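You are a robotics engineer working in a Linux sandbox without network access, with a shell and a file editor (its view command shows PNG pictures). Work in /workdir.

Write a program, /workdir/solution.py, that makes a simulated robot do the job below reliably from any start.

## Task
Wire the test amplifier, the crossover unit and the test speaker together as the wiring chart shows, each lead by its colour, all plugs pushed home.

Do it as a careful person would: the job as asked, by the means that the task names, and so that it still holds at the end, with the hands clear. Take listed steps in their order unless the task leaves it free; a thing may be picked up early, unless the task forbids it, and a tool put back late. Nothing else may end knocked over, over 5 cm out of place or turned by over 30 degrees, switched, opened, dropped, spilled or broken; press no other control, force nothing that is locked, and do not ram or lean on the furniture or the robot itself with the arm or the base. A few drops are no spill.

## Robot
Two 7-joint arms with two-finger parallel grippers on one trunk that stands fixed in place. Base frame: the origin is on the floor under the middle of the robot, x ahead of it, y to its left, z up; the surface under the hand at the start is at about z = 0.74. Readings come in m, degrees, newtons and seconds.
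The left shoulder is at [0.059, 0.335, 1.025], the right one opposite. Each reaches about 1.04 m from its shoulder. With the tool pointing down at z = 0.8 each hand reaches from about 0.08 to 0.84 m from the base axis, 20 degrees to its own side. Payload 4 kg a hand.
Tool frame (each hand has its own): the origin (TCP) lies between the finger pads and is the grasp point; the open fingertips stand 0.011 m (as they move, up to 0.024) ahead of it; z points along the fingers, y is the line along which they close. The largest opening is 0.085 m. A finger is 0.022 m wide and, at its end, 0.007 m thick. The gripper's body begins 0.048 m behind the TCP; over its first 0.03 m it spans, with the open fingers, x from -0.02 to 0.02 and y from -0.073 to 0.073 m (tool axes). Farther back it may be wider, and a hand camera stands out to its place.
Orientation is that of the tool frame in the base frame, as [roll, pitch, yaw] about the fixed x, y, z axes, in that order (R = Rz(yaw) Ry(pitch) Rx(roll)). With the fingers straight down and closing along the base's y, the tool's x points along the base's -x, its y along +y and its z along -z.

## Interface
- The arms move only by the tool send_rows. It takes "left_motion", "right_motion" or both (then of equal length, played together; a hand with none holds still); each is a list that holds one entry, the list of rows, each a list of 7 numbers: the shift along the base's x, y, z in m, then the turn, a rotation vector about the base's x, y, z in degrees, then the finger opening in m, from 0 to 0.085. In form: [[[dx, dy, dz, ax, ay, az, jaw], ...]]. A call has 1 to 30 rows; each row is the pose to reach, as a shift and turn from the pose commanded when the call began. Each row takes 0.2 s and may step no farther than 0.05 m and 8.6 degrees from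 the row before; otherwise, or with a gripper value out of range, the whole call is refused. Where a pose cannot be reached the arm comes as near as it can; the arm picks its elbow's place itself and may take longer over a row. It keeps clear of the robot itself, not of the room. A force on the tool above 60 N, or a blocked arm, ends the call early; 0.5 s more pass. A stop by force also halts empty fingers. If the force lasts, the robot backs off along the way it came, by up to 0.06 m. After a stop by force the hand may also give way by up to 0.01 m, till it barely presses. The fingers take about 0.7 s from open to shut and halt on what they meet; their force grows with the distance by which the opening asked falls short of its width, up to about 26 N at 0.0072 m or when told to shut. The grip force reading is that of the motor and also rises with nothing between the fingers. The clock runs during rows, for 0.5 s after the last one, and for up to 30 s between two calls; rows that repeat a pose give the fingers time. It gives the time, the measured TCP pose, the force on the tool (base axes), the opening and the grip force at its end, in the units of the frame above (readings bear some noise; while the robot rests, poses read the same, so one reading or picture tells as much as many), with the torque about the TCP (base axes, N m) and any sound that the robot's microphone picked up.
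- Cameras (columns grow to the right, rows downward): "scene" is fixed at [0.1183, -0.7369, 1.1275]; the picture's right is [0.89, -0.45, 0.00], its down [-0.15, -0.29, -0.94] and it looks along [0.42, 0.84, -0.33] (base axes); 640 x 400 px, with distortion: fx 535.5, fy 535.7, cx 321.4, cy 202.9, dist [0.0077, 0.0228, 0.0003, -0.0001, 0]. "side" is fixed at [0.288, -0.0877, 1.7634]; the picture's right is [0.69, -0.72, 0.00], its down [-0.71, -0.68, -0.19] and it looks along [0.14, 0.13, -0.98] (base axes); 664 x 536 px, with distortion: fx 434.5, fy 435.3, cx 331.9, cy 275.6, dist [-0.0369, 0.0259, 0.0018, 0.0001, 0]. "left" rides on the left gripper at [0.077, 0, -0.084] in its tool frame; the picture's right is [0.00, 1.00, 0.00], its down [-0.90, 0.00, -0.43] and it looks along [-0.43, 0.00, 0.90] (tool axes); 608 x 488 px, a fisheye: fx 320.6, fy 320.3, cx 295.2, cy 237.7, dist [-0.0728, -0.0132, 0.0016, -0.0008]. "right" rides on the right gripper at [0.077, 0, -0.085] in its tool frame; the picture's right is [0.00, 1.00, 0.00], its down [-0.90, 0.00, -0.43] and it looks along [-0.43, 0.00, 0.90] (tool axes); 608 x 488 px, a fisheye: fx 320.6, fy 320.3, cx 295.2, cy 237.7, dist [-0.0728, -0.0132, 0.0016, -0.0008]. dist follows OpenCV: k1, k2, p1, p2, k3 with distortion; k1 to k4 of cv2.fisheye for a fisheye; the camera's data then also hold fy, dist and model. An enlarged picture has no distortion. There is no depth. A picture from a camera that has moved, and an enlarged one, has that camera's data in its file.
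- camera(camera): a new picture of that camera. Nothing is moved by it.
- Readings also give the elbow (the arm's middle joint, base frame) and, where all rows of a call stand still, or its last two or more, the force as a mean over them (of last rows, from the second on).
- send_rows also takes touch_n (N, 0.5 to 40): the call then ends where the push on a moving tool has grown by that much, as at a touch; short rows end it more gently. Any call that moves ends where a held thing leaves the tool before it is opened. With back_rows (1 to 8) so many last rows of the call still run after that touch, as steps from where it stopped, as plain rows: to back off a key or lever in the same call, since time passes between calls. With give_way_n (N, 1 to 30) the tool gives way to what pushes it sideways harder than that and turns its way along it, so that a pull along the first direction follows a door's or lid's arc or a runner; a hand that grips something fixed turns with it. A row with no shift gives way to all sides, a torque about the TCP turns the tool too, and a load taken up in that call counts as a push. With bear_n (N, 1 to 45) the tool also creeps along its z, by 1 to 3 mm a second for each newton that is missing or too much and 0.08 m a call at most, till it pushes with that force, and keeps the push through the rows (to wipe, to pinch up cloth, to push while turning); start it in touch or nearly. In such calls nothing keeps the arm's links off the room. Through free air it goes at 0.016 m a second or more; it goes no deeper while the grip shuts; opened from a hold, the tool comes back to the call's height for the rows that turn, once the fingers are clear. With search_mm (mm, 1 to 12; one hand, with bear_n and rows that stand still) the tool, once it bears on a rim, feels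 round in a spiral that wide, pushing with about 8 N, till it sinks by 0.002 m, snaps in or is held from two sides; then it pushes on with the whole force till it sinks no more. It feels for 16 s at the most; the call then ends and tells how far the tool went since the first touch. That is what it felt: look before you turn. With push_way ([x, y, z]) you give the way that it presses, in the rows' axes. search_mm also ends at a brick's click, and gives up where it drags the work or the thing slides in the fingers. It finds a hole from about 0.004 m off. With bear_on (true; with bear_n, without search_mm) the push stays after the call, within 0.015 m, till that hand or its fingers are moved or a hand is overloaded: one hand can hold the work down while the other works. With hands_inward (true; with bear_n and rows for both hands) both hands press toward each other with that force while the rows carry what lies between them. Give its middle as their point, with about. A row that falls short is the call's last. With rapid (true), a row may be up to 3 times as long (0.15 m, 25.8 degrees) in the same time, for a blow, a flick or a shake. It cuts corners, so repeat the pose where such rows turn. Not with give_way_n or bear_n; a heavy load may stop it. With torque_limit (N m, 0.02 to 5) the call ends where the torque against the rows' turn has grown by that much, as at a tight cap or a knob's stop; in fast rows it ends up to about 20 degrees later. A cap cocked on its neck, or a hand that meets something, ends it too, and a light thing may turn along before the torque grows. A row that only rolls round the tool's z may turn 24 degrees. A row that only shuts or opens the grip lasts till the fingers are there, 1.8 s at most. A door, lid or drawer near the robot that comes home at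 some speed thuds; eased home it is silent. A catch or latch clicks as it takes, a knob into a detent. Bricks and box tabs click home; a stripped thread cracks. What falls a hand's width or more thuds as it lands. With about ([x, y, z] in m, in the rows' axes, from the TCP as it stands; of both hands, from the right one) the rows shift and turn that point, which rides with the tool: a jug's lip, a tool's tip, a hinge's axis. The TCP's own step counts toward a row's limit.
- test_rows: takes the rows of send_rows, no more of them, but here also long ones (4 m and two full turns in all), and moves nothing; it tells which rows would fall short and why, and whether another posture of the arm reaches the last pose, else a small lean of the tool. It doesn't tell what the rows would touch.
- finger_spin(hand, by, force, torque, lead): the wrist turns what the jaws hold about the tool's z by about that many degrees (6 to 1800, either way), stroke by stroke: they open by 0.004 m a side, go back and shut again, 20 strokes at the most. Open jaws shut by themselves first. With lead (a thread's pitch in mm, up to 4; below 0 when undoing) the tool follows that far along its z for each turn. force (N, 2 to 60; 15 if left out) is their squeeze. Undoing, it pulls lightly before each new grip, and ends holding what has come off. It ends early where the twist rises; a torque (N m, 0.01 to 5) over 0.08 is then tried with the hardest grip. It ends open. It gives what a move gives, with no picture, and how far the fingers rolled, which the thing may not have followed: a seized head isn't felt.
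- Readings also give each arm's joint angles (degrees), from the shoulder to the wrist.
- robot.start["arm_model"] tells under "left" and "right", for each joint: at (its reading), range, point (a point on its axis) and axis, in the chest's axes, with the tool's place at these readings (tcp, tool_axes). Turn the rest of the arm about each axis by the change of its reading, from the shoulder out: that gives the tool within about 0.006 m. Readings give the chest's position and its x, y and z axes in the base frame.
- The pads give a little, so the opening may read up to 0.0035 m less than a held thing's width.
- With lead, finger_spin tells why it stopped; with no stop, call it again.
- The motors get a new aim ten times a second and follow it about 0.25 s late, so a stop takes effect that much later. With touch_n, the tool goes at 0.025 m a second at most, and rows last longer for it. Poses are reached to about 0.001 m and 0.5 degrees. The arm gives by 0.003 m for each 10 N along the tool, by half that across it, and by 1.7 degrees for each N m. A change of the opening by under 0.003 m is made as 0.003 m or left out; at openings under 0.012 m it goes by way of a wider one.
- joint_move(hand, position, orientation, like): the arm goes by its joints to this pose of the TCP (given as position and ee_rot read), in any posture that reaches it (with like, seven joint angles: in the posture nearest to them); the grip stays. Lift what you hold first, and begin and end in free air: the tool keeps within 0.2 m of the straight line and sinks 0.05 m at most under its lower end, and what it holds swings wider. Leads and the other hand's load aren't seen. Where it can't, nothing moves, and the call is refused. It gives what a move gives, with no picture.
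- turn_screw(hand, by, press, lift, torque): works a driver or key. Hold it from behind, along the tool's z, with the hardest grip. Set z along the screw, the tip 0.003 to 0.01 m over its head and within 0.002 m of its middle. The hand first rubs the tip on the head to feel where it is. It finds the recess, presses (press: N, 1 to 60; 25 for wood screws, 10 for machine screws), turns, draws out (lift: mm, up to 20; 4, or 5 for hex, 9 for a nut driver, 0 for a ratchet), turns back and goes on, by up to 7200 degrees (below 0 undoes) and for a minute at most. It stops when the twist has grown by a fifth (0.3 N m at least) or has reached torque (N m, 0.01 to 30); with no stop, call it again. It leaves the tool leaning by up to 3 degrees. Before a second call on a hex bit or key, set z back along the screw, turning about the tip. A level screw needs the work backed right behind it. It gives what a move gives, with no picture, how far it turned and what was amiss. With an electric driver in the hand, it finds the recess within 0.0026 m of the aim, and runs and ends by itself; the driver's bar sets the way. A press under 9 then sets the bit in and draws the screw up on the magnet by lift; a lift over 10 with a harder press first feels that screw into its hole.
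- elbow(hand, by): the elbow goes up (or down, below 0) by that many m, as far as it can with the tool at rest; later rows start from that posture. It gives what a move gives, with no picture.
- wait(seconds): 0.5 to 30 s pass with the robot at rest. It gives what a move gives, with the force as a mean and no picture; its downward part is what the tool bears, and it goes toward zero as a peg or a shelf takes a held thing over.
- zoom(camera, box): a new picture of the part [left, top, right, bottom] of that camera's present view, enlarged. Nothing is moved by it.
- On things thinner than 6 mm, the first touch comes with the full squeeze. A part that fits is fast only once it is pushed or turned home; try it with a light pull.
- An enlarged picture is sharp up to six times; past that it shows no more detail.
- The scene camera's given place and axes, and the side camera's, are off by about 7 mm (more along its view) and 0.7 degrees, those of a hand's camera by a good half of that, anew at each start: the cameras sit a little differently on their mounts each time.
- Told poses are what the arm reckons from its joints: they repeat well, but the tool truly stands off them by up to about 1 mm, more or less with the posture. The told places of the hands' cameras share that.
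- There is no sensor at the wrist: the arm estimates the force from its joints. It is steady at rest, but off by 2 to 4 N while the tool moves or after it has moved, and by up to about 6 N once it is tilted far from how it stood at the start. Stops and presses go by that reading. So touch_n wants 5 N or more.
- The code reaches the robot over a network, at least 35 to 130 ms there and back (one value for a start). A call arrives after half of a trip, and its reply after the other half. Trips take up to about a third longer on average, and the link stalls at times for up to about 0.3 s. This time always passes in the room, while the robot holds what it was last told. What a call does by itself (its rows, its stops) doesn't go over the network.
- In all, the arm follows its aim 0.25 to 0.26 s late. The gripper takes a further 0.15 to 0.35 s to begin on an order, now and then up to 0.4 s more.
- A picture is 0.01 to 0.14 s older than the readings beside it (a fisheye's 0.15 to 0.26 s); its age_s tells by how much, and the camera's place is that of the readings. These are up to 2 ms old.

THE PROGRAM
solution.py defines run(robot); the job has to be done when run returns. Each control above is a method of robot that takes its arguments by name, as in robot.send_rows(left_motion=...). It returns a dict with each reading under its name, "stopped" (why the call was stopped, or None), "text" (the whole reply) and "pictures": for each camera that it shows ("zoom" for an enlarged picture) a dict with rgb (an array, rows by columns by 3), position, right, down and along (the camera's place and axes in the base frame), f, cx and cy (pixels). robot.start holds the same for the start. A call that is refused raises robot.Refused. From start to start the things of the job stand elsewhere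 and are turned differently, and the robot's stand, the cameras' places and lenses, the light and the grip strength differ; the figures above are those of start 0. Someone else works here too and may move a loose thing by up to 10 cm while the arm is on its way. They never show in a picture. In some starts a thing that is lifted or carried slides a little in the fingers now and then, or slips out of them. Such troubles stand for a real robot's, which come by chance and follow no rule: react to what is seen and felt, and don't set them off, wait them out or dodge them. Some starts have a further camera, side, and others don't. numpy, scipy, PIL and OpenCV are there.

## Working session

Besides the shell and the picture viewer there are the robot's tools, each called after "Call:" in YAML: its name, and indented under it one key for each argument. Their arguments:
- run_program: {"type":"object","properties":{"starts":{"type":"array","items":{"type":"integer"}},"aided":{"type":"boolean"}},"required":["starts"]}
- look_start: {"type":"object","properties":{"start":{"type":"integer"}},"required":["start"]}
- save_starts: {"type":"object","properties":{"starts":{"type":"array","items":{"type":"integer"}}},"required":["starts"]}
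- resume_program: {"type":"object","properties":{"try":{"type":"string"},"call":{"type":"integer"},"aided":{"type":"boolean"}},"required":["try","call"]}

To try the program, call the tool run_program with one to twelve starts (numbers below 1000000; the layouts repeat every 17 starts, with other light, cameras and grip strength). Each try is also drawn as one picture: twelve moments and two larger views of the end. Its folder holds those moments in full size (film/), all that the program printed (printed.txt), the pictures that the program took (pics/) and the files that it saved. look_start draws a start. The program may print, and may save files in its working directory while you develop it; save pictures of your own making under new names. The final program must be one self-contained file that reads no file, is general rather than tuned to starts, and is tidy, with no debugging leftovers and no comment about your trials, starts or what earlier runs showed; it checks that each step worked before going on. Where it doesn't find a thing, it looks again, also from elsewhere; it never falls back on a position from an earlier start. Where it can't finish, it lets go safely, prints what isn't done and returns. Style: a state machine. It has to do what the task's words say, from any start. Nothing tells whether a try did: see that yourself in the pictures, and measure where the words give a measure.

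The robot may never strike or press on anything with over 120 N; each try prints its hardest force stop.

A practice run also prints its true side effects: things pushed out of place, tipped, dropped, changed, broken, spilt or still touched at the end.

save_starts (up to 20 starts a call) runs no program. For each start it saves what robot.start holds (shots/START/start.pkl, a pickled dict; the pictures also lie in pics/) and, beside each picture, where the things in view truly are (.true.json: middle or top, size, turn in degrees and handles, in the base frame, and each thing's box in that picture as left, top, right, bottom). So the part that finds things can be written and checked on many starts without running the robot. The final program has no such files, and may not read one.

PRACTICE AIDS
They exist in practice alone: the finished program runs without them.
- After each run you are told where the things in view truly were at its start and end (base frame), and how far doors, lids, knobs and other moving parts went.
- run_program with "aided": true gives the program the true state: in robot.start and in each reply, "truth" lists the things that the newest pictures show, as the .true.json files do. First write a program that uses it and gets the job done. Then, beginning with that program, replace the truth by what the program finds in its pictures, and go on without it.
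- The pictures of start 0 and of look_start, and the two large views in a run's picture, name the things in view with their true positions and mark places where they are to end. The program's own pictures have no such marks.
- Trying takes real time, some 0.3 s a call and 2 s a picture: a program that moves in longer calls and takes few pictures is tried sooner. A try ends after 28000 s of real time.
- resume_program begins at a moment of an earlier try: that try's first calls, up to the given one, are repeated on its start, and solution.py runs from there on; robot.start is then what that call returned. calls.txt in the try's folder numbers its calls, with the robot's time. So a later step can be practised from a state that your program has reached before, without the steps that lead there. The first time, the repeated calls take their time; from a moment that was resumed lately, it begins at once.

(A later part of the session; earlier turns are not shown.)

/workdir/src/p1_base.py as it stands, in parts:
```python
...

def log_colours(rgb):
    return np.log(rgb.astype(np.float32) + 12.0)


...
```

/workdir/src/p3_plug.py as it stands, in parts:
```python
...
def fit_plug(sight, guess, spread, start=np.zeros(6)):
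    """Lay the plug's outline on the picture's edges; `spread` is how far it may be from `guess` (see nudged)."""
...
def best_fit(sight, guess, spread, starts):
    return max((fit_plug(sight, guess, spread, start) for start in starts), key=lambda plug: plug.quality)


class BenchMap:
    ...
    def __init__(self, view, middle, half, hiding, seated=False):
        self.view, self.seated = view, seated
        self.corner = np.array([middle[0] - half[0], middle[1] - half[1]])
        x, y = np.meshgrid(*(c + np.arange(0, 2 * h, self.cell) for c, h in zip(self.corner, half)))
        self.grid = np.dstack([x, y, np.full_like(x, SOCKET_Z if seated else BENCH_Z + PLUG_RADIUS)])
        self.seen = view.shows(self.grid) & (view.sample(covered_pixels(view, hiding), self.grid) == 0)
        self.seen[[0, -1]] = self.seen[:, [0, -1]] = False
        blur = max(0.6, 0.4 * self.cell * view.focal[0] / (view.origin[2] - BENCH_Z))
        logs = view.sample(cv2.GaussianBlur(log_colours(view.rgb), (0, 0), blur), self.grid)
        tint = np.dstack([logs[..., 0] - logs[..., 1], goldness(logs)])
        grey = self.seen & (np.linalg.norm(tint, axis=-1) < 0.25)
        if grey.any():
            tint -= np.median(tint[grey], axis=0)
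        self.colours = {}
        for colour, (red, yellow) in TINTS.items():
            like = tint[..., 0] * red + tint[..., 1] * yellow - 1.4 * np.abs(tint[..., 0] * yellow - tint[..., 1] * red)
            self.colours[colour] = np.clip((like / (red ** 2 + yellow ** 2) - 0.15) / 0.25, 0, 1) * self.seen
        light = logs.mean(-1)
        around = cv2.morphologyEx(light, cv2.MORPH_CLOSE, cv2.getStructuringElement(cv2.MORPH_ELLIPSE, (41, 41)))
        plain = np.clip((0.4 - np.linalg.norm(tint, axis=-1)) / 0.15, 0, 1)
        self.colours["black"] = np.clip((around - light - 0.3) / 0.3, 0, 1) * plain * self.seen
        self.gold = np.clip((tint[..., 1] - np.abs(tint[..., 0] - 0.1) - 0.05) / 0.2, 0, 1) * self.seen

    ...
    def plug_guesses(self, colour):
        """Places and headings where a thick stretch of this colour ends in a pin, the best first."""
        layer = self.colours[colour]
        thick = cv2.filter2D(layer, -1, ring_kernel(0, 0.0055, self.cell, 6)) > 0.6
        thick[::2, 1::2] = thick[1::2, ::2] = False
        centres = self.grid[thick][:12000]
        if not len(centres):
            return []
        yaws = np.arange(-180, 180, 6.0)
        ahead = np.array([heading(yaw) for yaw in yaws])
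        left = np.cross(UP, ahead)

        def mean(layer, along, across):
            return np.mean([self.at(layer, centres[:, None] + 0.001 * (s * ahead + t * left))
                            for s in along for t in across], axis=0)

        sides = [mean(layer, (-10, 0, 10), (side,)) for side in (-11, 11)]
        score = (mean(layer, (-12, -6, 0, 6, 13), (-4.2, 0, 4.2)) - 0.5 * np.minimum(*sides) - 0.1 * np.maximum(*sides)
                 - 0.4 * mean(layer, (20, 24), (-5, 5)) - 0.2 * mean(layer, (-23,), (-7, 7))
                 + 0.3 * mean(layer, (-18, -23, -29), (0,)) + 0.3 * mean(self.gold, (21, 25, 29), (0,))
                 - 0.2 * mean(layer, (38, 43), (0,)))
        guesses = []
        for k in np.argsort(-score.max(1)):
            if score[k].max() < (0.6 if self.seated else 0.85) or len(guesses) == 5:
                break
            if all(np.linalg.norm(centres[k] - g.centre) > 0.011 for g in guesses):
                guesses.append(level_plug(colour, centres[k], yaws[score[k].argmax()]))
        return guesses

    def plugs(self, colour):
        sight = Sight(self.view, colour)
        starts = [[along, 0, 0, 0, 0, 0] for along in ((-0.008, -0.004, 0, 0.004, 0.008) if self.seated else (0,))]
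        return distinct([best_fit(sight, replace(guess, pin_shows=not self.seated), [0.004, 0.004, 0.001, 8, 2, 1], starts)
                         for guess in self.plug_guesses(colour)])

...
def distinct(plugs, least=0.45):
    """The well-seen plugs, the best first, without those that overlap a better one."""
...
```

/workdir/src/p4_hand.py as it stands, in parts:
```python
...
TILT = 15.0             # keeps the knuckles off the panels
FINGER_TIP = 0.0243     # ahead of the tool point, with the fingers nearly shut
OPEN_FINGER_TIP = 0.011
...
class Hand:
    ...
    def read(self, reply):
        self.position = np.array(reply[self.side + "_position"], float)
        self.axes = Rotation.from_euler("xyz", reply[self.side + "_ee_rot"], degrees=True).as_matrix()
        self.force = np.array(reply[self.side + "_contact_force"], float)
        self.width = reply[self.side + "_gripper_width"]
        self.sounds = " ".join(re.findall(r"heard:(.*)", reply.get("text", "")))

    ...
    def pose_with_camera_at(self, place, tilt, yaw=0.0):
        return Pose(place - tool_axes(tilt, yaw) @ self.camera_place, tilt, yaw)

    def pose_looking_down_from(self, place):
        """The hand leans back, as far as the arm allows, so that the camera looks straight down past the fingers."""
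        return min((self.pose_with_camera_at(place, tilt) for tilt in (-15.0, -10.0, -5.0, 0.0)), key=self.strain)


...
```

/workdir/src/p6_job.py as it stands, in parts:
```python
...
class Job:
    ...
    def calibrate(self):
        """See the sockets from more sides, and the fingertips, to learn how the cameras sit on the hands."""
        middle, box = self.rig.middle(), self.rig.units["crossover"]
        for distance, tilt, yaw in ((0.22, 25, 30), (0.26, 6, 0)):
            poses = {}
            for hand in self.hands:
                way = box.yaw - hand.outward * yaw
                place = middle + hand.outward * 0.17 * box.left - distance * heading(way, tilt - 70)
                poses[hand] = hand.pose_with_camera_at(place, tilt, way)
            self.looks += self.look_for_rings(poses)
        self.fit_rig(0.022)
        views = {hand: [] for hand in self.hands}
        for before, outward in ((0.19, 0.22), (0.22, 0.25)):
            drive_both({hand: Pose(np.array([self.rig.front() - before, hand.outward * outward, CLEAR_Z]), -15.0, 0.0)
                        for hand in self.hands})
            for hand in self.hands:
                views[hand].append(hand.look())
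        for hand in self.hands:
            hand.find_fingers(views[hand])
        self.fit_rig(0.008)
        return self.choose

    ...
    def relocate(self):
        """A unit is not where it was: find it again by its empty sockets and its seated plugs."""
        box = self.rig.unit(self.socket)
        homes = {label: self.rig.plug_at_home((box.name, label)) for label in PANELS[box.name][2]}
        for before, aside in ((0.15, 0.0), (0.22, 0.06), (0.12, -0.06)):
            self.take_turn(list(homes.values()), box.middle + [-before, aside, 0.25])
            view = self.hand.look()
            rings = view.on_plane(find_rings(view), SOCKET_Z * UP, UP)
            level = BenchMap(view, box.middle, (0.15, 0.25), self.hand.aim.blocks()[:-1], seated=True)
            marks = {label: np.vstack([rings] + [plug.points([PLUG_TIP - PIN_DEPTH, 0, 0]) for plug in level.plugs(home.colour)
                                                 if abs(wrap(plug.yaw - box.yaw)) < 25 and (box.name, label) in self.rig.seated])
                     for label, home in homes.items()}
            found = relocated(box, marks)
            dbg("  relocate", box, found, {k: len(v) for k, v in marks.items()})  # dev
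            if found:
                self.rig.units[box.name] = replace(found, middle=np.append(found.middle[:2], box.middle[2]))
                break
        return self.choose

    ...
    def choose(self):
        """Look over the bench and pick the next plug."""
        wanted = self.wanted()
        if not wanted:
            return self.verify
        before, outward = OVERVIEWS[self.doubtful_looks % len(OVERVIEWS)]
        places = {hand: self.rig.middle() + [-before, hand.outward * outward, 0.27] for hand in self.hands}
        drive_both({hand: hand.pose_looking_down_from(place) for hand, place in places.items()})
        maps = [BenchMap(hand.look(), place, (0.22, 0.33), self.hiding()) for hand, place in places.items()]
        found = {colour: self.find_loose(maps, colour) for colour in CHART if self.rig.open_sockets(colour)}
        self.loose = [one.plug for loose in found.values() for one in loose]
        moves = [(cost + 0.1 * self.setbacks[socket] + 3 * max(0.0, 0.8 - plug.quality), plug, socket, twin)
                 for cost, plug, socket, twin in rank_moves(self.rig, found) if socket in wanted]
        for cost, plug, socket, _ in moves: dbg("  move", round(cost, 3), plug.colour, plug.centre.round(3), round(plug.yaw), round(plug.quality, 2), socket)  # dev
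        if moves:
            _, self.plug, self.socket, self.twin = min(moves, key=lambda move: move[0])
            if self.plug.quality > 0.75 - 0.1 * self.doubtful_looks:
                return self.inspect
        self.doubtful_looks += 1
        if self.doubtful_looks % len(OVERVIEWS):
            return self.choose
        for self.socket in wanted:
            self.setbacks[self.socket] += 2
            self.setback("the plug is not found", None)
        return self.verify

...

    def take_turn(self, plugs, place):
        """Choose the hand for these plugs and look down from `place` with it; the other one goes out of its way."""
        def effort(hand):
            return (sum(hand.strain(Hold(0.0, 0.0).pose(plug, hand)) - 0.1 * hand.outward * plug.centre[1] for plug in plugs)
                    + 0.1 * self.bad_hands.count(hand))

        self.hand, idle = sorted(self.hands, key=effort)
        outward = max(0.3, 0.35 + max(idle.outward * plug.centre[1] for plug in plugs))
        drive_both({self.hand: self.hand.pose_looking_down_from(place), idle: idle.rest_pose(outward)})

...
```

View /workdir/view/a.png

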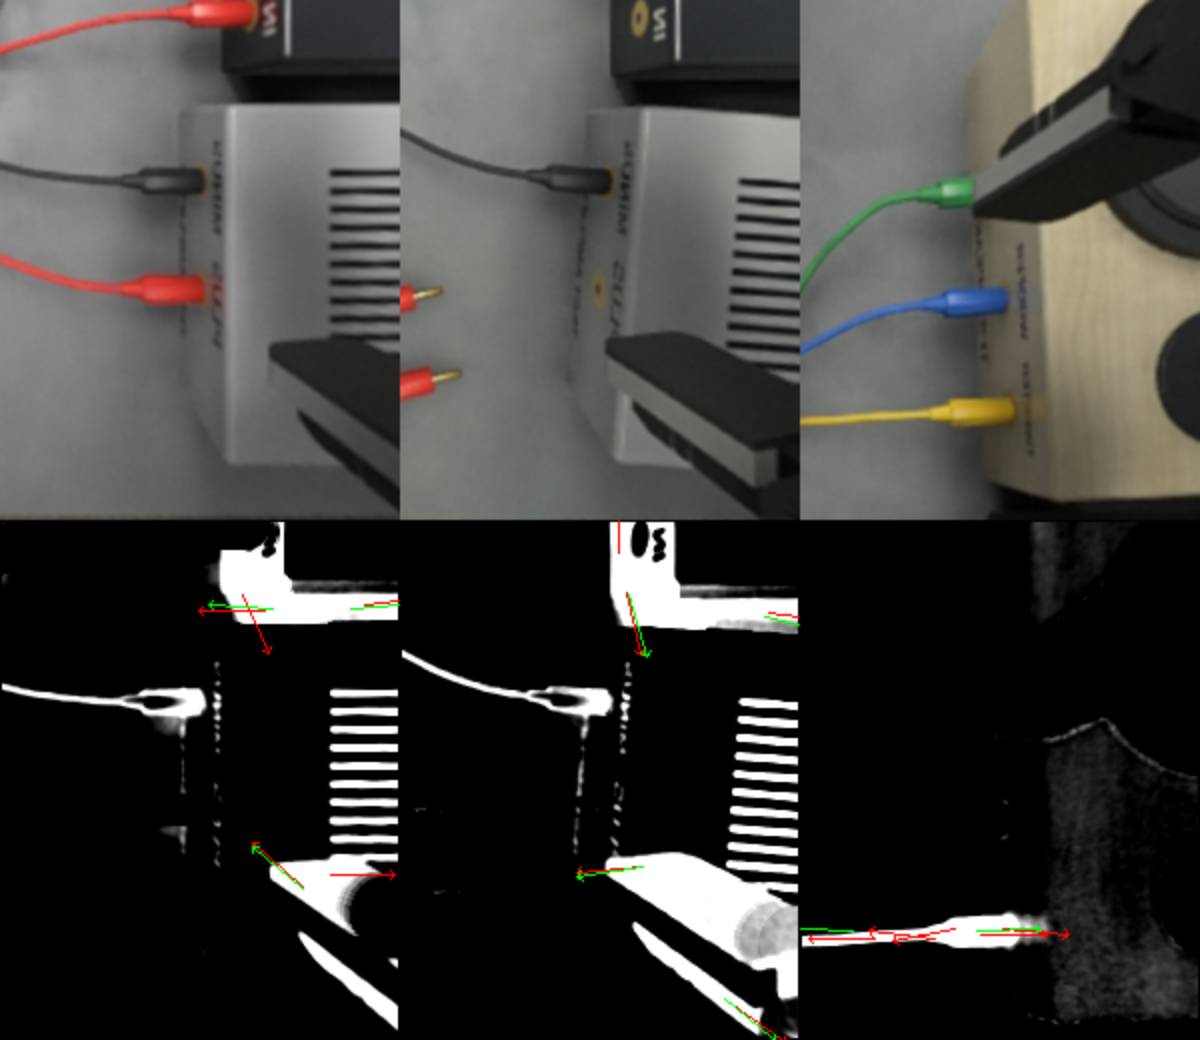

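```bash
cd /workdir && python3 - <<'E'
def sub(f,a,b):
    s=open(f).read(); assert s.count(a)==1,(f,a,s.count(a)); open(f,'w').write(s.replace(a,b))
f='src/p3_plug.py'
sub(f,'''        starts = [[along, 0, 0, 0, 0, 0] for along in ((-0.008, -0.004, 0, 0.004, 0.008) if self.seated else (0,))]
        return distinct([best_fit(sight, replace(guess, pin_shows=not self.seated), [0.004, 0.004, 0.001, 8, 2, 1], starts)
''','''        return distinct([fit_plug(sight, replace(guess, pin_shows=not self.seated), [0.004, 0.004, 0.001, 8, 2, 1])
''')
sub(f,"if score[k].max() < (0.6 if self.seated else 0.85) or len(guesses) == 5:","if score[k].max() < 0.85 or len(guesses) == 6:")
sub(f,'''        layer = self.colours[colour]
        thick =''','''        layer = self.colours[colour]
        layer = np.maximum(layer, 0.85 * cv2.morphologyEx(layer, cv2.MORPH_CLOSE, disc(9)))     # fills in the gloss
        thick =''')
sub(f,"        yaws = np.arange(-180, 180, 6.0)\n","        yaws = np.arange(-30, 31, 6.0) if self.seated else np.arange(-180, 180, 6.0)\n")
sub(f,"cv2.getStructuringElement(cv2.MORPH_ELLIPSE, (41, 41))","disc(41)")
sub('src/p1_base.py','''def log_colours(''','''def disc(across):
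    return cv2.getStructuringElement(cv2.MORPH_ELLIPSE, (across, across))


def log_colours(''')
f='src/p4_hand.py'
sub(f,'''    def pose_looking_down_from(self, place):
        """The hand leans back, as far as the arm allows, so that the camera looks straight down past the fingers."""
        return min((self.pose_with_camera_at(place, tilt) for tilt in (-15.0, -10.0, -5.0, 0.0)), key=self.strain)
''','''    def pose_looking_from(self, place, tilt=LOOK_DOWN):
        """The pose with the camera there, as near to that tilt as the arm allows."""
        return min((self.pose_with_camera_at(place, tilt + more) for more in (0, 5, 10, 15)), key=self.strain)
''')
sub(f,"FINGER_TIP = 0.0243 ","LOOK_DOWN = -15.0       # the tilt at which the camera sees straight down past the fingers\nFINGER_TIP = 0.0243 ")
f='src/p6_job.py'
sub(f,"hand.pose_looking_down_from(place) for hand","hand.pose_looking_from(place) for hand")
sub(f,"def take_turn(self, plugs, place):","def take_turn(self, plugs, place, tilt=LOOK_DOWN):")
sub(f,"self.hand.pose_looking_down_from(place), idle","self.hand.pose_looking_from(place, tilt), idle")
sub(f,"box.middle + [-before, aside, 0.25])","box.middle + [-before, aside, 0.25], 10.0)")
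sub(f,"CLEAR_Z]), -15.0, 0.0)","CLEAR_Z]), LOOK_DOWN, 0.0)")
E
./build.sh; time python3 t8.py | awk '{$1=substr($1,4); print}' | grep -v crossover; cat t1.py | head -40
```

```text
t28/pics/170_left.png amplifier 1 [2, 3] (array([-0.1, 0.6, -0.1]), -0.0)
t28/pics/233_left.png amplifier 1 [2, 4] (array([-0. , 0.6, -0.1]), -0.0)
t28/pics/317_left.png amplifier 2 [2, 3] (array([-0.1, 0.6, -0.1]), -0.0)
28/pics/171_right.png speaker 5 [2, 2, 0] (array([-0.1, -0. , 0.3]), 0.0)
28/pics/234_right.png speaker 2 [2, 2, 0] (array([ 0.2, -0.2, 0.2]), 0.0)
28/pics/318_right.png speaker 0 [2, 2, 2] (array([-3.2, 5.2, -0. ]), -2.0)
t10/pics/112_left.png amplifier 4 [2, 3] (array([-0.4, -0.1, -0.5]), 0.0)
t10/pics/206_left.png amplifier 2 [1, 3] (array([-0.7, -0.2, -0.5]), 0.0)
t10/pics/284_left.png amplifier 0 [2, 2] (array([-1.8, 0.2, -0.7]), 3.0)
10/pics/113_right.png speaker 0 [2, 2, 2] (array([ 0.5, -0.6, -0.1]), -0.0)
10/pics/207_right.png speaker 0 [3, 2, 2] (array([-4.2, -0.5, -0.1]), -4.0)
10/pics/285_right.png speaker 0 [3, 2, 2] (array([-7. , -0.3, 0.2]), -6.0)
t22/pics/089_left.png amplifier 8 [2, 5] (array([-0.9, -0.3, -0.4]), 1.0)
t22/pics/157_left.png amplifier 5 [2, 4] (array([-0.5, 0.5, -0.6]), 1.0)
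t22/pics/222_left.png amplifier 3 [1, 5] (array([-0.6, 0.2, -0.6]), 1.0)
22/pics/090_right.png speaker 3 [2, 3, 0] (array([ 0.5, -0.4, 0.1]), 0.0)
22/pics/158_right.png speaker 1 [2, 2, 0] (array([ 0.6, -0.7, -0.2]), 1.0)
22/pics/223_right.png speaker 1 [2, 2, 2] (array([-7.3, -0.1, -0.2]), -6.0)
from sol import *
from dv import *
mR=np.array([1.1e-3,-6.2e-3,1.3e-3,0,0.2,0.3])
R=tool_axes(15,0)
inh=level_plug('blue',R[:,2]*0.0205+[0.001,0,0],0).relative_to(np.zeros(3),R)
ims=[]
for f in ['004_start0/pics/007','004_start0/pics/012','004_start0/pics/017','004_start0/pics/024','004_start0/pics/033','003_start0/pics/007','003_start0/pics/011','003_start0/pics/014']:
    p=pic('runs/'+f+'_zoom.png');v=View(p,mR);v0=View(p)
    T=v0.axes@np.array([[0,1,0],[-0.9,0,-0.4305],[-0.4305,0,0.9]]);u,_,vt=np.linalg.svd(T);T=u@vt
    pos=v0.origin-T@[0.077,0,-0.085]
    g=inh.carried(pos,T);t=time.time()
    ch=edge_channels(v,'blue')
    out=[fit_plug(v,ch,g,[.003,.002,.003,3,5,20],[0,0,0,0,0,r]) for r in (0,20)]
    for q in out:
        print(f,(g.axes.T@(q.centre-g.centre)*1e3).round(2),'tip',q.tip.round(4),round(q.yaw,1),round(pitch_of(q.along),1),round(q.roll,1),round(q.quality,2),round(time.time()-t,2))
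    im=v.rgb[...,::-1].copy();draw(im,v,out[0],r=1);ims.append(im)
mont(ims,4,'view/a.png',0.65)
real	0m41.736s
user	0m41.816s
sys	0m0.214s
```

```bash
cd /workdir && cp sol.py solution.py
```

```text
(no output)
```

Call:
run_program:
  starts: [10,17,18,21,23,24,25,26,30,31,32,33]

```text
start 10: the program ran to its end; ended at 438 s after 236 calls; force stops 0; side effects: none; picture: runs/014_start10/film.png
truly, at the start (base frame, m): black lead middle [0.393, 0.235, 0.743]; black plug middle [0.519, 0.246, 0.747], turned -97.0 degrees; black plug middle [0.513, 0.198, 0.747], turned -97.0 degrees; red lead middle [0.388, 0.306, 0.743]; red plug middle [0.507, 0.345, 0.747], turned -81.0 degrees; red plug middle [0.515, 0.298, 0.747], turned -81.0 degrees; blue lead middle [0.402, -0.125, 0.743]; blue plug middle [0.522, -0.161, 0.747], turned -121.0 degrees; blue plug middle [0.503, -0.204, 0.747], turned -118.0 degrees; green lead middle [0.401, 0.063, 0.743]; green plug middle [0.513, 0.124, 0.747], turned -73.0 degrees; green plug middle [0.527, 0.078, 0.747], turned -73.0 degrees; yellow lead middle [0.434, -0.033, 0.743]; yellow plug middle [0.559, -0.023, 0.747], turned -96.0 degrees; yellow plug middle [0.555, -0.07, 0.747], turned -99.0 degrees; test amplifier middle [0.685, 0.345, 0.777], turned -90.0 degrees
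truly, at the end (base frame, m): black lead middle [0.479, 0.24, 0.761]; black plug middle [0.599, 0.303, 0.782], turned -90.0 degrees; black plug middle [0.599, 0.169, 0.782], turned -90.0 degrees; red lead middle [0.479, 0.286, 0.762]; red plug middle [0.599, 0.357, 0.782], turned -90.0 degrees; red plug middle [0.599, 0.217, 0.782], turned -90.0 degrees; blue lead middle [0.494, -0.019, 0.764]; blue plug middle [0.599, 0.109, 0.782], turned -90.0 degrees; blue plug middle [0.599, -0.13, 0.782], turned -90.0 degrees; green lead middle [0.496, -0.05, 0.765]; green plug middle [0.599, 0.061, 0.782], turned -90.0 degrees; green plug middle [0.599, -0.185, 0.782], turned -90.0 degrees; yellow lead middle [0.478, -0.024, 0.759]; yellow plug middle [0.599, 0.013, 0.782], turned -90.0 degrees; yellow plug middle [0.599, -0.075, 0.782], turned -90.0 degrees; black thumb nut middle [0.35, -0.38, 0.748], turned 90.0 degrees
Blue lead, crossover LOW: the plug has to be drawn into the open.
All ten plugs are home.

start 17: the program ran to its end; ended at 705 s after 402 calls; force stops 0; side effects: none; picture: runs/014_start17/film.png
truly, at the start (base frame, m): black lead middle [0.408, 0.124, 0.743]; black plug middle [0.528, 0.165, 0.747], turned -83.0 degrees; black plug middle [0.535, 0.117, 0.747], turned -83.0 degrees; red lead middle [0.433, 0.249, 0.743]; red plug middle [0.543, 0.313, 0.747], turned -71.0 degrees; red plug middle [0.559, 0.268, 0.747], turned -71.0 degrees; blue lead middle [0.357, -0.217, 0.743]; blue plug middle [0.482, -0.235, 0.747], turned -109.0 degrees; blue plug middle [0.467, -0.28, 0.747], turned -109.0 degrees; green lead middle [0.438, 0.03, 0.743]; green plug middle [0.561, 0.06, 0.747], turned -88.0 degrees; green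 plug middle [0.563, 0.012, 0.747], turned -88.0 degrees; yellow lead middle [0.329, -0.056, 0.743]; yellow plug middle [0.455, -0.045, 0.747], turned -96.0 degrees; yellow plug middle [0.45, -0.093, 0.747], turned -96.0 degrees; test amplifier middle [0.685, 0.245, 0.777], turned -90.0 degrees
truly, at the end (base frame, m): black lead middle [0.48, 0.135, 0.761]; black plug middle [0.599, 0.203, 0.782], turned -90.0 degrees; black plug middle [0.599, 0.069, 0.782], turned -90.0 degrees; red lead middle [0.48, 0.185, 0.762]; red plug middle [0.599, 0.257, 0.782], turned -90.0 degrees; red plug middle [0.599, 0.117, 0.782], turned -90.0 degrees; blue lead middle [0.497, -0.112, 0.768]; blue plug middle [0.599, 0.008, 0.782], turned -90.0 degrees; blue plug middle [0.598, -0.23, 0.782], turned -90.0 degrees; green lead middle [0.494, -0.154, 0.764]; green plug middle [0.599, -0.039, 0.782], turned -90.0 degrees; green plug middle [0.598, -0.285, 0.782], turned -90.0 degrees; yellow lead middle [0.478, -0.13, 0.759]; yellow plug middle [0.599, -0.087, 0.782], turned -90.0 degrees; yellow plug middle [0.599, -0.175, 0.782], turned -90.0 degrees; black thumb nut middle [0.35, -0.48, 0.748], turned 90.0 degrees
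Green lead, speaker COM: the plug has to be drawn into the open.
Green lead, speaker COM: the plug has to be drawn into the open.
Green lead, speaker COM: the plug has to be drawn into the open.
Green lead, speaker COM: the plug has to be drawn into the open.
Green lead, speaker COM: the plug has to be drawn into the open.
Green lead, speaker COM: the plug has to be drawn into the open.
Green lead, crossover COM: the plug has to be drawn into the open.
Green lead, speaker COM: the plug has to be drawn into the open.
Green lead, crossover COM: the fingers met something.
Green lead, crossover COM: the plug has to be drawn into the open.
Green lead, crossover COM: the plug has to be drawn into the open.
Green lead, crossover COM: the plug has to be drawn into the open.
Green lead, crossover COM: the plug has to be drawn into the open.
All ten plugs are home.

start 18: the program ran to its end; ended at 485 s after 258 calls; force stops 0; side effects: none; picture: runs/014_start18/film.png
truly, at the start (base frame, m): black lead middle [0.372, 0.156, 0.744]; black plug middle [0.497, 0.19, 0.747], turned -82.0 degrees; black plug middle [0.495, 0.149, 0.747], turned -83.0 degrees; red lead middle [0.318, 0.279, 0.743]; red plug middle [0.441, 0.246, 0.747], turned -116.0 degrees; red plug middle [0.42, 0.203, 0.747], turned -115.0 degrees; blue lead middle [0.33, -0.228, 0.743]; blue plug middle [0.447, -0.179, 0.747], turned -78.0 degrees; blue plug middle [0.457, -0.226, 0.747], turned -78.0 degrees; green lead middle [0.402, 0.072, 0.743]; green plug middle [0.517, 0.019, 0.747], turned -124.0 degrees; green plug middle [0.488, -0.02, 0.747], turned -127.0 degrees; yellow lead middle [0.414, -0.124, 0.743]; yellow plug middle [0.532, -0.078, 0.747], turned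 -80.0 degrees; yellow plug middle [0.541, -0.125, 0.747], turned -80.0 degrees; test speaker middle [0.685, -0.25, 0.786], turned -90.0 degrees
truly, at the end (base frame, m): black lead middle [0.478, 0.141, 0.761]; black plug middle [0.599, 0.203, 0.782], turned -90.0 degrees; black plug middle [0.595, 0.072, 0.782], turned -90.0 degrees; red lead middle [0.478, 0.191, 0.762]; red plug middle [0.599, 0.257, 0.782], turned -90.0 degrees; red plug middle [0.595, 0.12, 0.782], turned -90.0 degrees; blue lead middle [0.49, -0.108, 0.765]; blue plug middle [0.595, 0.012, 0.782], turned -90.0 degrees; blue plug middle [0.599, -0.23, 0.782], turned -90.0 degrees; green lead middle [0.491, -0.162, 0.766]; green plug middle [0.595, -0.037, 0.782], turned -90.0 degrees; green plug middle [0.599, -0.285, 0.782], turned -90.0 degrees; yellow lead middle [0.477, -0.138, 0.758]; yellow plug middle [0.595, -0.084, 0.782], turned -90.0 degrees; yellow plug middle [0.599, -0.175, 0.782], turned -90.0 degrees; black thumb nut middle [0.35, -0.48, 0.748], turned 90.0 degrees
Green lead, speaker COM: the plug has to be drawn into the open.
Green lead, crossover COM: no snap was heard.
Yellow lead, crossover HIGH: neither the plug nor the socket is seen.
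Green lead, crossover COM: the plug stands out.
All ten plugs are home.

start 21: the program ran to its end; ended at 485 s after 264 calls; force stops 0; side effects: none; picture: runs/014_start21/film.png
truly, at the start (base frame, m): black lead middle [0.43, 0.145, 0.743]; black plug middle [0.553, 0.176, 0.747], turned -87.0 degrees; black plug middle [0.555, 0.128, 0.747], turned -87.0 degrees; red lead middle [0.466, 0.368, 0.743]; red plug middle [0.593, 0.376, 0.747], turned -97.0 degrees; red plug middle [0.587, 0.329, 0.747], turned -97.0 degrees; blue lead middle [0.439, -0.22, 0.743]; blue plug middle [0.541, -0.144, 0.747], turned -64.0 degrees; blue plug middle [0.561, -0.188, 0.747], turned -64.0 degrees; green lead middle [0.472, 0.007, 0.744]; green plug middle [0.586, 0.062, 0.747], turned -75.0 degrees; green plug middle [0.598, 0.016, 0.747], turned -74.0 degrees; yellow lead middle [0.42, -0.028, 0.743]; yellow plug middle [0.546, -0.038, 0.747], turned -101.0 degrees; yellow plug middle [0.535, -0.082, 0.747], turned -103.0 degrees; test speaker middle [0.735, -0.2, 0.786], turned -90.0 degrees
truly, at the end (base frame, m): black lead middle [0.527, 0.184, 0.761]; black plug middle [0.643, 0.252, 0.782], turned -88.0 degrees; black plug middle [0.649, 0.119, 0.782], turned -90.0 degrees; red lead middle [0.526, 0.232, 0.762]; red plug middle [0.642, 0.306, 0.782], turned -89.0 degrees; red plug middle [0.649, 0.167, 0.782], turned -90.0 degrees; blue lead middle [0.541, -0.06, 0.766]; blue plug middle [0.649, 0.059, 0.782], turned -90.0 degrees; blue plug middle [0.649, -0.18, 0.782], turned -90.0 degrees; green lead middle [0.548, -0.109, 0.767]; green plug middle [0.649, 0.01, 0.782], turned -90.0 degrees; green plug middle [0.649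, -0.234, 0.782], turned -91.0 degrees; yellow lead middle [0.555, -0.125, 0.766]; yellow plug middle [0.649, -0.038, 0.782], turned -90.0 degrees; yellow plug middle [0.649, -0.125, 0.782], turned -90.0 degrees; black thumb nut middle [0.4, -0.43, 0.748], turned 90.0 degrees
Yellow lead, speaker TWEETER: no snap was heard.
Yellow lead, speaker TWEETER: the plug stands out.
Blue lead, crossover LOW: the plug has to be drawn into the open.
Blue lead, crossover LOW: the plug has to be drawn into the open.
All ten plugs are home.

start 23: the program ran to its end; ended at 427 s after 242 calls; force stops 0; side effects: none; picture: runs/014_start23/film.png
truly, at the start (base frame, m): black lead middle [0.412, 0.129, 0.743]; black plug middle [0.537, 0.149, 0.747], turned -92.0 degrees; black plug middle [0.535, 0.101, 0.747], turned -92.0 degrees; red lead middle [0.395, 0.258, 0.743]; red plug middle [0.508, 0.316, 0.747], turned -74.0 degrees; red plug middle [0.521, 0.27, 0.747], turned -74.0 degrees; blue lead middle [0.334, -0.26, 0.743]; blue plug middle [0.451, -0.212, 0.747], turned -79.0 degrees; blue plug middle [0.46, -0.259, 0.747], turned -79.0 degrees; green lead middle [0.382, 0.021, 0.743]; green plug middle [0.507, -0.001, 0.747], turned -111.0 degrees; green plug middle [0.489, -0.045, 0.747], turned -111.0 degrees; yellow lead middle [0.388, -0.11, 0.743]; yellow plug middle [0.515, -0.105, 0.747], turned -99.0 degrees; yellow plug middle [0.507, -0.153, 0.747], turned -99.0 degrees; test amplifier middle [0.676, 0.25, 0.777], turned -91.0 degrees
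truly, at the end (base frame, m): black lead middle [0.47, 0.138, 0.761]; black plug middle [0.589, 0.209, 0.782], turned -91.0 degrees; black plug middle [0.588, 0.066, 0.782], turned -87.0 degrees; red lead middle [0.47, 0.188, 0.762]; red plug middle [0.59, 0.263, 0.782], turned -91.0 degrees; red plug middle [0.586, 0.114, 0.782], turned -87.0 degrees; blue lead middle [0.487, -0.115, 0.764]; blue plug middle [0.592, 0.006, 0.782], turned -87.0 degrees; blue plug middle [0.599, -0.23, 0.782], turned -90.0 degrees; green lead middle [0.49, -0.166, 0.765]; green plug middle [0.594, -0.042, 0.782], turned -87.0 degrees; green plug middle [0.599, -0.285, 0.782], turned -90.0 degrees; yellow lead middle [0.477, -0.129, 0.759]; yellow plug middle [0.597, -0.09, 0.782], turned -87.0 degrees; yellow plug middle [0.599, -0.175, 0.782], turned -90.0 degrees; black thumb nut middle [0.35, -0.48, 0.748], turned 90.0 degrees
Green lead, speaker COM: the plug has to be drawn into the open.
Yellow lead, crossover HIGH: neither the plug nor the socket is seen.
All ten plugs are home.

start 24: the program ran to its end; ended at 417 s after 238 calls; force stops 0; side effects: none; picture: runs/014_start24/film.png
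truly, at the start (base frame, m): black lead middle [0.422, 0.148, 0.743]; black plug middle [0.548, 0.131, 0.747], turned -109.0 degrees; black plug middle [0.532, 0.086, 0.747], turned -109.0 degrees; red lead middle [0.423, 0.281, 0.743]; red plug middle [0.547, 0.257, 0.747], turned -112.0 degrees; red plug middle [0.529, 0.212, 0.747], turned -112.0 degrees; blue lead middle [0.422, -0.204, 0.743]; blue plug middle [0.548, -0.192, 0.747], turned -95.0 degrees; blue plug middle [0.544, -0.239, 0.747], turned -95.0 degrees; green lead middle [0.429, -0.045, 0.743]; green plug middle [0.536, 0.018, 0.747], turned -71.0 degrees; green plug middle [0.554, -0.019, 0.747], turned -72.0 degrees; yellow lead middle [0.388, -0.139, 0.745]; yellow plug middle [0.509, -0.11, 0.747], turned 106.0 degrees; yellow plug middle [0.505, -0.16, 0.748], turned 72.0 degrees; test amplifier middle [0.676, 0.247, 0.777], turned -91.0 degrees
truly, at the end (base frame, m): black lead middle [0.475, 0.135, 0.762]; black plug middle [0.589, 0.206, 0.782], turned -91.0 degrees; black plug middle [0.599, 0.069, 0.782], turned -90.0 degrees; red lead middle [0.476, 0.188, 0.761]; red plug middle [0.59, 0.26, 0.782], turned -91.0 degrees; red plug middle [0.599, 0.117, 0.782], turned -90.0 degrees; blue lead middle [0.495, -0.12, 0.766]; blue plug middle [0.599, 0.009, 0.782], turned -90.0 degrees; blue plug middle [0.599, -0.23, 0.782], turned -90.0 degrees; green lead middle [0.492, -0.155, 0.769]; green plug middle [0.599, -0.039, 0.782], turned -90.0 degrees; green plug middle [0.599, -0.285, 0.782], turned -90.0 degrees; yellow lead middle [0.487, -0.138, 0.763]; yellow plug middle [0.599, -0.087, 0.782], turned 90.0 degrees; yellow plug middle [0.599, -0.175, 0.782], turned 90.0 degrees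; black thumb nut middle [0.35, -0.48, 0.748], turned 90.0 degrees
Red lead, crossover IN+: the plug has to be drawn into the open.
All ten plugs are home.

start 25: the program ran to its end; ended at 476 s after 256 calls; force stops 0; side effects: none; picture: runs/014_start25/film.png
truly, at the start (base frame, m): black lead middle [0.477, 0.045, 0.743]; black plug middle [0.575, 0.126, 0.747], turned -62.0 degrees; black plug middle [0.598, 0.084, 0.747], turned -62.0 degrees; red lead middle [0.439, 0.272, 0.743]; red plug middle [0.561, 0.237, 0.747], turned -117.0 degrees; red plug middle [0.54, 0.194, 0.747], turned -117.0 degrees; blue lead middle [0.427, -0.341, 0.743]; blue plug middle [0.548, -0.305, 0.747], turned -84.0 degrees; blue plug middle [0.553, -0.352, 0.747], turned -84.0 degrees; green lead middle [0.484, -0.039, 0.744]; green plug middle [0.604, 0.002, 0.747], turned -80.0 degrees; green plug middle [0.611, -0.045, 0.747], turned -85.0 degrees; yellow lead middle [0.421, -0.079, 0.744]; yellow plug middle [0.545, -0.107, 0.747], turned -110.0 degrees; yellow plug middle [0.527, -0.146, 0.747], turned -112.0 degrees; test amplifier middle [0.735, 0.195, 0.777], turned -90.0 degrees
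truly, at the end (base frame, m): black lead middle [0.529, 0.084, 0.762]; black plug middle [0.649, 0.153, 0.782], turned -90.0 degrees; black plug middle [0.648, 0.019, 0.782], turned -90.0 degrees; red lead middle [0.529, 0.14, 0.761]; red plug middle [0.648, 0.207, 0.782], turned -90.0 degrees; red plug middle [0.648, 0.067, 0.782], turned -90.0 degrees; blue lead middle [0.536, -0.167, 0.768]; blue plug middle [0.649, -0.041, 0.782], turned -90.0 degrees; blue plug middle [0.628, -0.282, 0.782], turned -93.0 degrees; green lead middle [0.538, -0.201, 0.767]; green plug middle [0.649, -0.089, 0.782], turned -89.0 degrees; green plug middle [0.626, -0.336, 0.782], turned -93.0 degrees; yellow lead middle [0.543, -0.223, 0.766]; yellow plug middle [0.649, -0.137, 0.782], turned -89.0 degrees; yellow plug middle [0.631, -0.227, 0.782], turned -92.0 degrees; spike box middle [0.465, 0.51, 0.748], turned -6.0 degrees
Green lead, speaker COM: there is no room for the fingers.
Red lead, crossover IN+: the plug has to be drawn into the open.
Green lead, speaker COM: the plug has to be drawn into the open.
All ten plugs are home.

start 26: the program ran to its end; ended at 397 s after 221 calls; force stops 0; side effects: none; picture: runs/014_start26/film.png
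truly, at the start (base frame, m): black lead middle [0.36, 0.167, 0.743]; black plug middle [0.486, 0.154, 0.747], turned -107.0 degrees; black plug middle [0.472, 0.108, 0.747], turned -107.0 degrees; red lead middle [0.416, 0.343, 0.743]; red plug middle [0.538, 0.311, 0.747], turned -116.0 degrees; red plug middle [0.518, 0.267, 0.747], turned -116.0 degrees; blue lead middle [0.429, -0.34, 0.743]; blue plug middle [0.535, -0.27, 0.747], turned -68.0 degrees; blue plug middle [0.553, -0.314, 0.747], turned -68.0 degrees; green lead middle [0.364, 0.038, 0.743]; green plug middle [0.493, 0.039, 0.747], turned -97.0 degrees; green plug middle [0.48, 0.002, 0.747], turned -97.0 degrees; yellow lead middle [0.38, -0.046, 0.743]; yellow plug middle [0.493, -0.096, 0.747], turned -123.0 degrees; yellow plug middle [0.47, -0.138, 0.747], turned -129.0 degrees; test speaker middle [0.685, -0.25, 0.786], turned -90.0 degrees
truly, at the end (base frame, m): black lead middle [0.479, 0.138, 0.761]; black plug middle [0.599, 0.203, 0.782], turned -90.0 degrees; black plug middle [0.599, 0.069, 0.782], turned -90.0 degrees; red lead middle [0.479, 0.186, 0.762]; red plug middle [0.599, 0.257, 0.782], turned -90.0 degrees; red plug middle [0.598, 0.117, 0.782], turned -90.0 degrees; blue lead middle [0.491, -0.11, 0.765]; blue plug middle [0.599, 0.009, 0.782], turned -90.0 degrees; blue plug middle [0.599, -0.23, 0.782], turned -90.0 degrees; green lead middle [0.493, -0.162, 0.766]; green plug middle [0.599, -0.039, 0.782], turned -90.0 degrees; green plug middle [0.599, -0.285, 0.782], turned -90.0 degrees; yellow lead middle [0.478, -0.133, 0.759]; yellow plug middle [0.599, -0.087, 0.782], turned -90.0 degrees; yellow plug middle [0.599, -0.175, 0.782], turned -90.0 degrees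; black thumb nut middle [0.35, -0.48, 0.748], turned 90.0 degrees
All ten plugs are home.

start 30: the program ran to its end; ended at 396 s after 218 calls; force stops 0; side effects: none; picture: runs/014_start30/film.png
truly, at the start (base frame, m): black lead middle [0.36, 0.164, 0.743]; black plug middle [0.482, 0.196, 0.747], turned -87.0 degrees; black plug middle [0.485, 0.148, 0.747], turned -87.0 degrees; red lead middle [0.303, 0.26, 0.743]; red plug middle [0.423, 0.301, 0.747], turned -82.0 degrees; red plug middle [0.43, 0.253, 0.747], turned -82.0 degrees; blue lead middle [0.294, -0.224, 0.743]; blue plug middle [0.42, -0.232, 0.747], turned -104.0 degrees; blue plug middle [0.409, -0.278, 0.747], turned -104.0 degrees; green lead middle [0.336, 0.005, 0.743]; green plug middle [0.447, 0.067, 0.747], turned -72.0 degrees; green plug middle [0.462, 0.021, 0.747], turned -72.0 degrees; yellow lead middle [0.36, -0.146, 0.743]; yellow plug middle [0.473, -0.088, 0.747], turned -74.0 degrees; yellow plug middle [0.486, -0.134, 0.747], turned -74.0 degrees; test speaker middle [0.62, -0.257, 0.786], turned -87.0 degrees
truly, at the end (base frame, m): black lead middle [0.422, 0.132, 0.762]; black plug middle [0.547, 0.2, 0.782], turned -85.0 degrees; black plug middle [0.536, 0.064, 0.782], turned -90.0 degrees; red lead middle [0.42, 0.181, 0.762]; red plug middle [0.542, 0.253, 0.782], turned -85.0 degrees; red plug middle [0.536, 0.112, 0.782], turned -90.0 degrees; blue lead middle [0.429, -0.12, 0.765]; blue plug middle [0.536, 0.004, 0.782], turned -89.0 degrees; blue plug middle [0.533, -0.241, 0.782], turned -87.0 degrees; green lead middle [0.432, -0.171, 0.766]; green plug middle [0.537, -0.044, 0.782], turned -90.0 degrees; green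 plug middle [0.535, -0.296, 0.782], turned -88.0 degrees; yellow lead middle [0.413, -0.14, 0.758]; yellow plug middle [0.537, -0.092, 0.782], turned -90.0 degrees; yellow plug middle [0.53, -0.186, 0.782], turned -87.0 degrees; test speaker middle [0.62, -0.257, 0.786], turned -87.0 degrees
All ten plugs are home.

start 31: the program ran to its end; ended at 432 s after 226 calls; force stops 0; side effects: none; picture: runs/014_start31/film.png
truly, at the start (base frame, m): black lead middle [0.528, 0.09, 0.743]; black plug middle [0.653, 0.11, 0.747], turned -92.0 degrees; black plug middle [0.651, 0.062, 0.747], turned -92.0 degrees; red lead middle [0.421, 0.147, 0.743]; red plug middle [0.533, 0.205, 0.747], turned -74.0 degrees; red plug middle [0.547, 0.158, 0.747], turned -74.0 degrees; blue lead middle [0.456, -0.291, 0.743]; blue plug middle [0.582, -0.292, 0.747], turned -101.0 degrees; blue plug middle [0.573, -0.339, 0.747], turned -101.0 degrees; green lead middle [0.488, -0.128, 0.743]; green plug middle [0.588, -0.048, 0.747], turned -63.0 degrees; green plug middle [0.608, -0.093, 0.747], turned -62.0 degrees; yellow lead middle [0.472, -0.209, 0.743]; yellow plug middle [0.587, -0.168, 0.747], turned -79.0 degrees; yellow plug middle [0.6, -0.202, 0.747], turned -79.0 degrees; black thumb nut middle [0.45, -0.53, 0.748], turned 90.0 degrees
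truly, at the end (base frame, m): black lead middle [0.579, 0.087, 0.761]; black plug middle [0.698, 0.153, 0.782], turned -90.0 degrees; black plug middle [0.699, 0.019, 0.782], turned -90.0 degrees; red lead middle [0.579, 0.136, 0.762]; red plug middle [0.698, 0.207, 0.782], turned -90.0 degrees; red plug middle [0.699, 0.067, 0.782], turned -90.0 degrees; blue lead middle [0.587, -0.164, 0.777]; blue plug middle [0.699, -0.041, 0.782], turned -90.0 degrees; blue plug middle [0.689, -0.284, 0.782], turned -95.0 degrees; green lead middle [0.587, -0.197, 0.787]; green plug middle [0.699, -0.089, 0.782], turned -90.0 degrees; green plug middle [0.684, -0.339, 0.782], turned -96.0 degrees; yellow lead middle [0.585, -0.172, 0.772]; yellow plug middle [0.699, -0.137, 0.782], turned -90.0 degrees; yellow plug middle [0.693, -0.229, 0.782], turned -95.0 degrees; spike box middle [0.515, 0.51, 0.748], turned -6.0 degrees
All ten plugs are home.

start 32: the program ran to its end; ended at 520 s after 310 calls; force stops 0; side effects: none; picture: runs/014_start32/film.png
truly, at the start (base frame, m): black lead middle [0.476, 0.255, 0.743]; black plug middle [0.596, 0.296, 0.747], turned -82.0 degrees; black plug middle [0.603, 0.248, 0.747], turned -82.0 degrees; red lead middle [0.453, 0.347, 0.743]; red plug middle [0.556, 0.42, 0.747], turned -66.0 degrees; red plug middle [0.576, 0.377, 0.747], turned -66.0 degrees; blue lead middle [0.442, -0.069, 0.745]; blue plug middle [0.562, -0.123, 0.747], turned -122.0 degrees; blue plug middle [0.522, -0.162, 0.747], turned -122.0 degrees; green lead middle [0.473, 0.055, 0.743]; green plug middle [0.587, 0.111, 0.747], turned -75.0 degrees; green plug middle [0.599, 0.065, 0.747], turned -75.0 degrees; yellow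 lead middle [0.443, -0.105, 0.744]; yellow plug middle [0.532, -0.016, 0.747], turned -59.0 degrees; yellow plug middle [0.559, -0.056, 0.747], turned -54.0 degrees; test speaker middle [0.722, -0.159, 0.786], turned -97.0 degrees
truly, at the end (base frame, m): black lead middle [0.529, 0.235, 0.762]; black plug middle [0.648, 0.303, 0.782], turned -90.0 degrees; black plug middle [0.649, 0.169, 0.782], turned -90.0 degrees; red lead middle [0.529, 0.286, 0.762]; red plug middle [0.648, 0.357, 0.782], turned -90.0 degrees; red plug middle [0.649, 0.217, 0.782], turned -90.0 degrees; blue lead middle [0.542, -0.024, 0.761]; blue plug middle [0.649, 0.109, 0.782], turned -89.0 degrees; blue plug middle [0.639, -0.129, 0.782], turned -97.0 degrees; green lead middle [0.524, -0.098, 0.753]; green plug middle [0.638, 0.001, 0.747], turned -51.0 degrees; green plug middle [0.632, -0.184, 0.782], turned -97.0 degrees; yellow lead middle [0.543, -0.074, 0.764]; yellow plug middle [0.649, 0.013, 0.782], turned -89.0 degrees; yellow plug middle [0.645, -0.075, 0.782], turned -97.0 degrees; black thumb nut middle [0.4, -0.38, 0.748], turned 90.0 degrees
Green lead, crossover COM: the plug has to be drawn into the open.
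Green lead, crossover COM: the plug is not where it was seen.
Green lead, crossover COM: the plug has to be drawn into the open.
Green lead, crossover COM: there is no room for the fingers.
Green lead, crossover COM: there is no room for the fingers.
Green lead, crossover COM: there is no room for the fingers.
Green lead, crossover COM: there is no room for the fingers.
Green lead, crossover COM: there is no room for the fingers.
Green lead, crossover COM: there is no room for the fingers.
Green lead, crossover COM: there is no room for the fingers.
Green lead, crossover COM: there is no room for the fingers.
Green lead, crossover COM: there is no room for the fingers.
Not done: the green plug is not home in crossover COM.

start 33: the program ran to its end; ended at 575 s after 330 calls; force stops 0; side effects: none; picture: runs/014_start33/film.png
truly, at the start (base frame, m): black lead middle [0.459, 0.041, 0.743]; black plug middle [0.582, 0.07, 0.747], turned -88.0 degrees; black plug middle [0.584, 0.022, 0.747], turned -88.0 degrees; red lead middle [0.44, 0.239, 0.743]; red plug middle [0.566, 0.232, 0.747], turned -104.0 degrees; red plug middle [0.555, 0.185, 0.747], turned -104.0 degrees; blue lead middle [0.386, -0.219, 0.744]; blue plug middle [0.501, -0.247, 0.747], turned -119.0 degrees; blue plug middle [0.503, -0.277, 0.747], turned -107.0 degrees; green lead middle [0.44, -0.066, 0.743]; green plug middle [0.566, -0.054, 0.747], turned -95.0 degrees; green plug middle [0.562, -0.101, 0.747], turned -95.0 degrees; yellow lead middle [0.476, -0.24, 0.743]; yellow plug middle [0.597, -0.201, 0.747], turned -83.0 degrees; yellow plug middle [0.602, -0.249, 0.747], turned -83.0 degrees; test speaker middle [0.734, -0.301, 0.786], turned -91.0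 degrees
truly, at the end (base frame, m): black lead middle [0.518, 0.083, 0.761]; black plug middle [0.633, 0.154, 0.782], turned -86.0 degrees; black plug middle [0.641, 0.022, 0.782], turned -90.0 degrees; red lead middle [0.516, 0.131, 0.762]; red plug middle [0.63, 0.208, 0.782], turned -86.0 degrees; red plug middle [0.641, 0.07, 0.782], turned -90.0 degrees; blue lead middle [0.542, -0.178, 0.764]; blue plug middle [0.641, -0.038, 0.782], turned -89.0 degrees; blue plug middle [0.648, -0.28, 0.782], turned -91.0 degrees; green lead middle [0.518, -0.232, 0.755]; green plug middle [0.573, -0.08, 0.747], turned -38.0 degrees; green plug middle [0.647, -0.335, 0.782], turned -91.0 degrees; yellow lead middle [0.526, -0.19, 0.757]; yellow plug middle [0.641, -0.134, 0.782], turned -90.0 degrees; yellow plug middle [0.648, -0.225, 0.782], turned -91.0 degrees; spike box middle [0.465, 0.51, 0.748], turned -6.0 degrees
Green lead, crossover COM: the plug has to be drawn into the open.
Green lead, crossover COM: the plug has to be drawn into the open.
Green lead, crossover COM: the plug has to be drawn into the open.
Yellow lead, speaker TWEETER: the plug has to be drawn into the open.
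Green lead, crossover COM: the plug has to be drawn into the open.
Green lead, crossover COM: there is no room for the fingers.
Green lead, crossover COM: there is no room for the fingers.
Green lead, crossover COM: there is no room for the fingers.
Green lead, crossover COM: there is no room for the fingers.
Green lead, crossover COM: there is no room for the fingers.
Green lead, crossover COM: there is no room for the fingers.
Green lead, crossover COM: there is no room for the fingers.
Green lead, crossover COM: there is no room for the fingers.
Not done: the green plug is not home in crossover COM.
```

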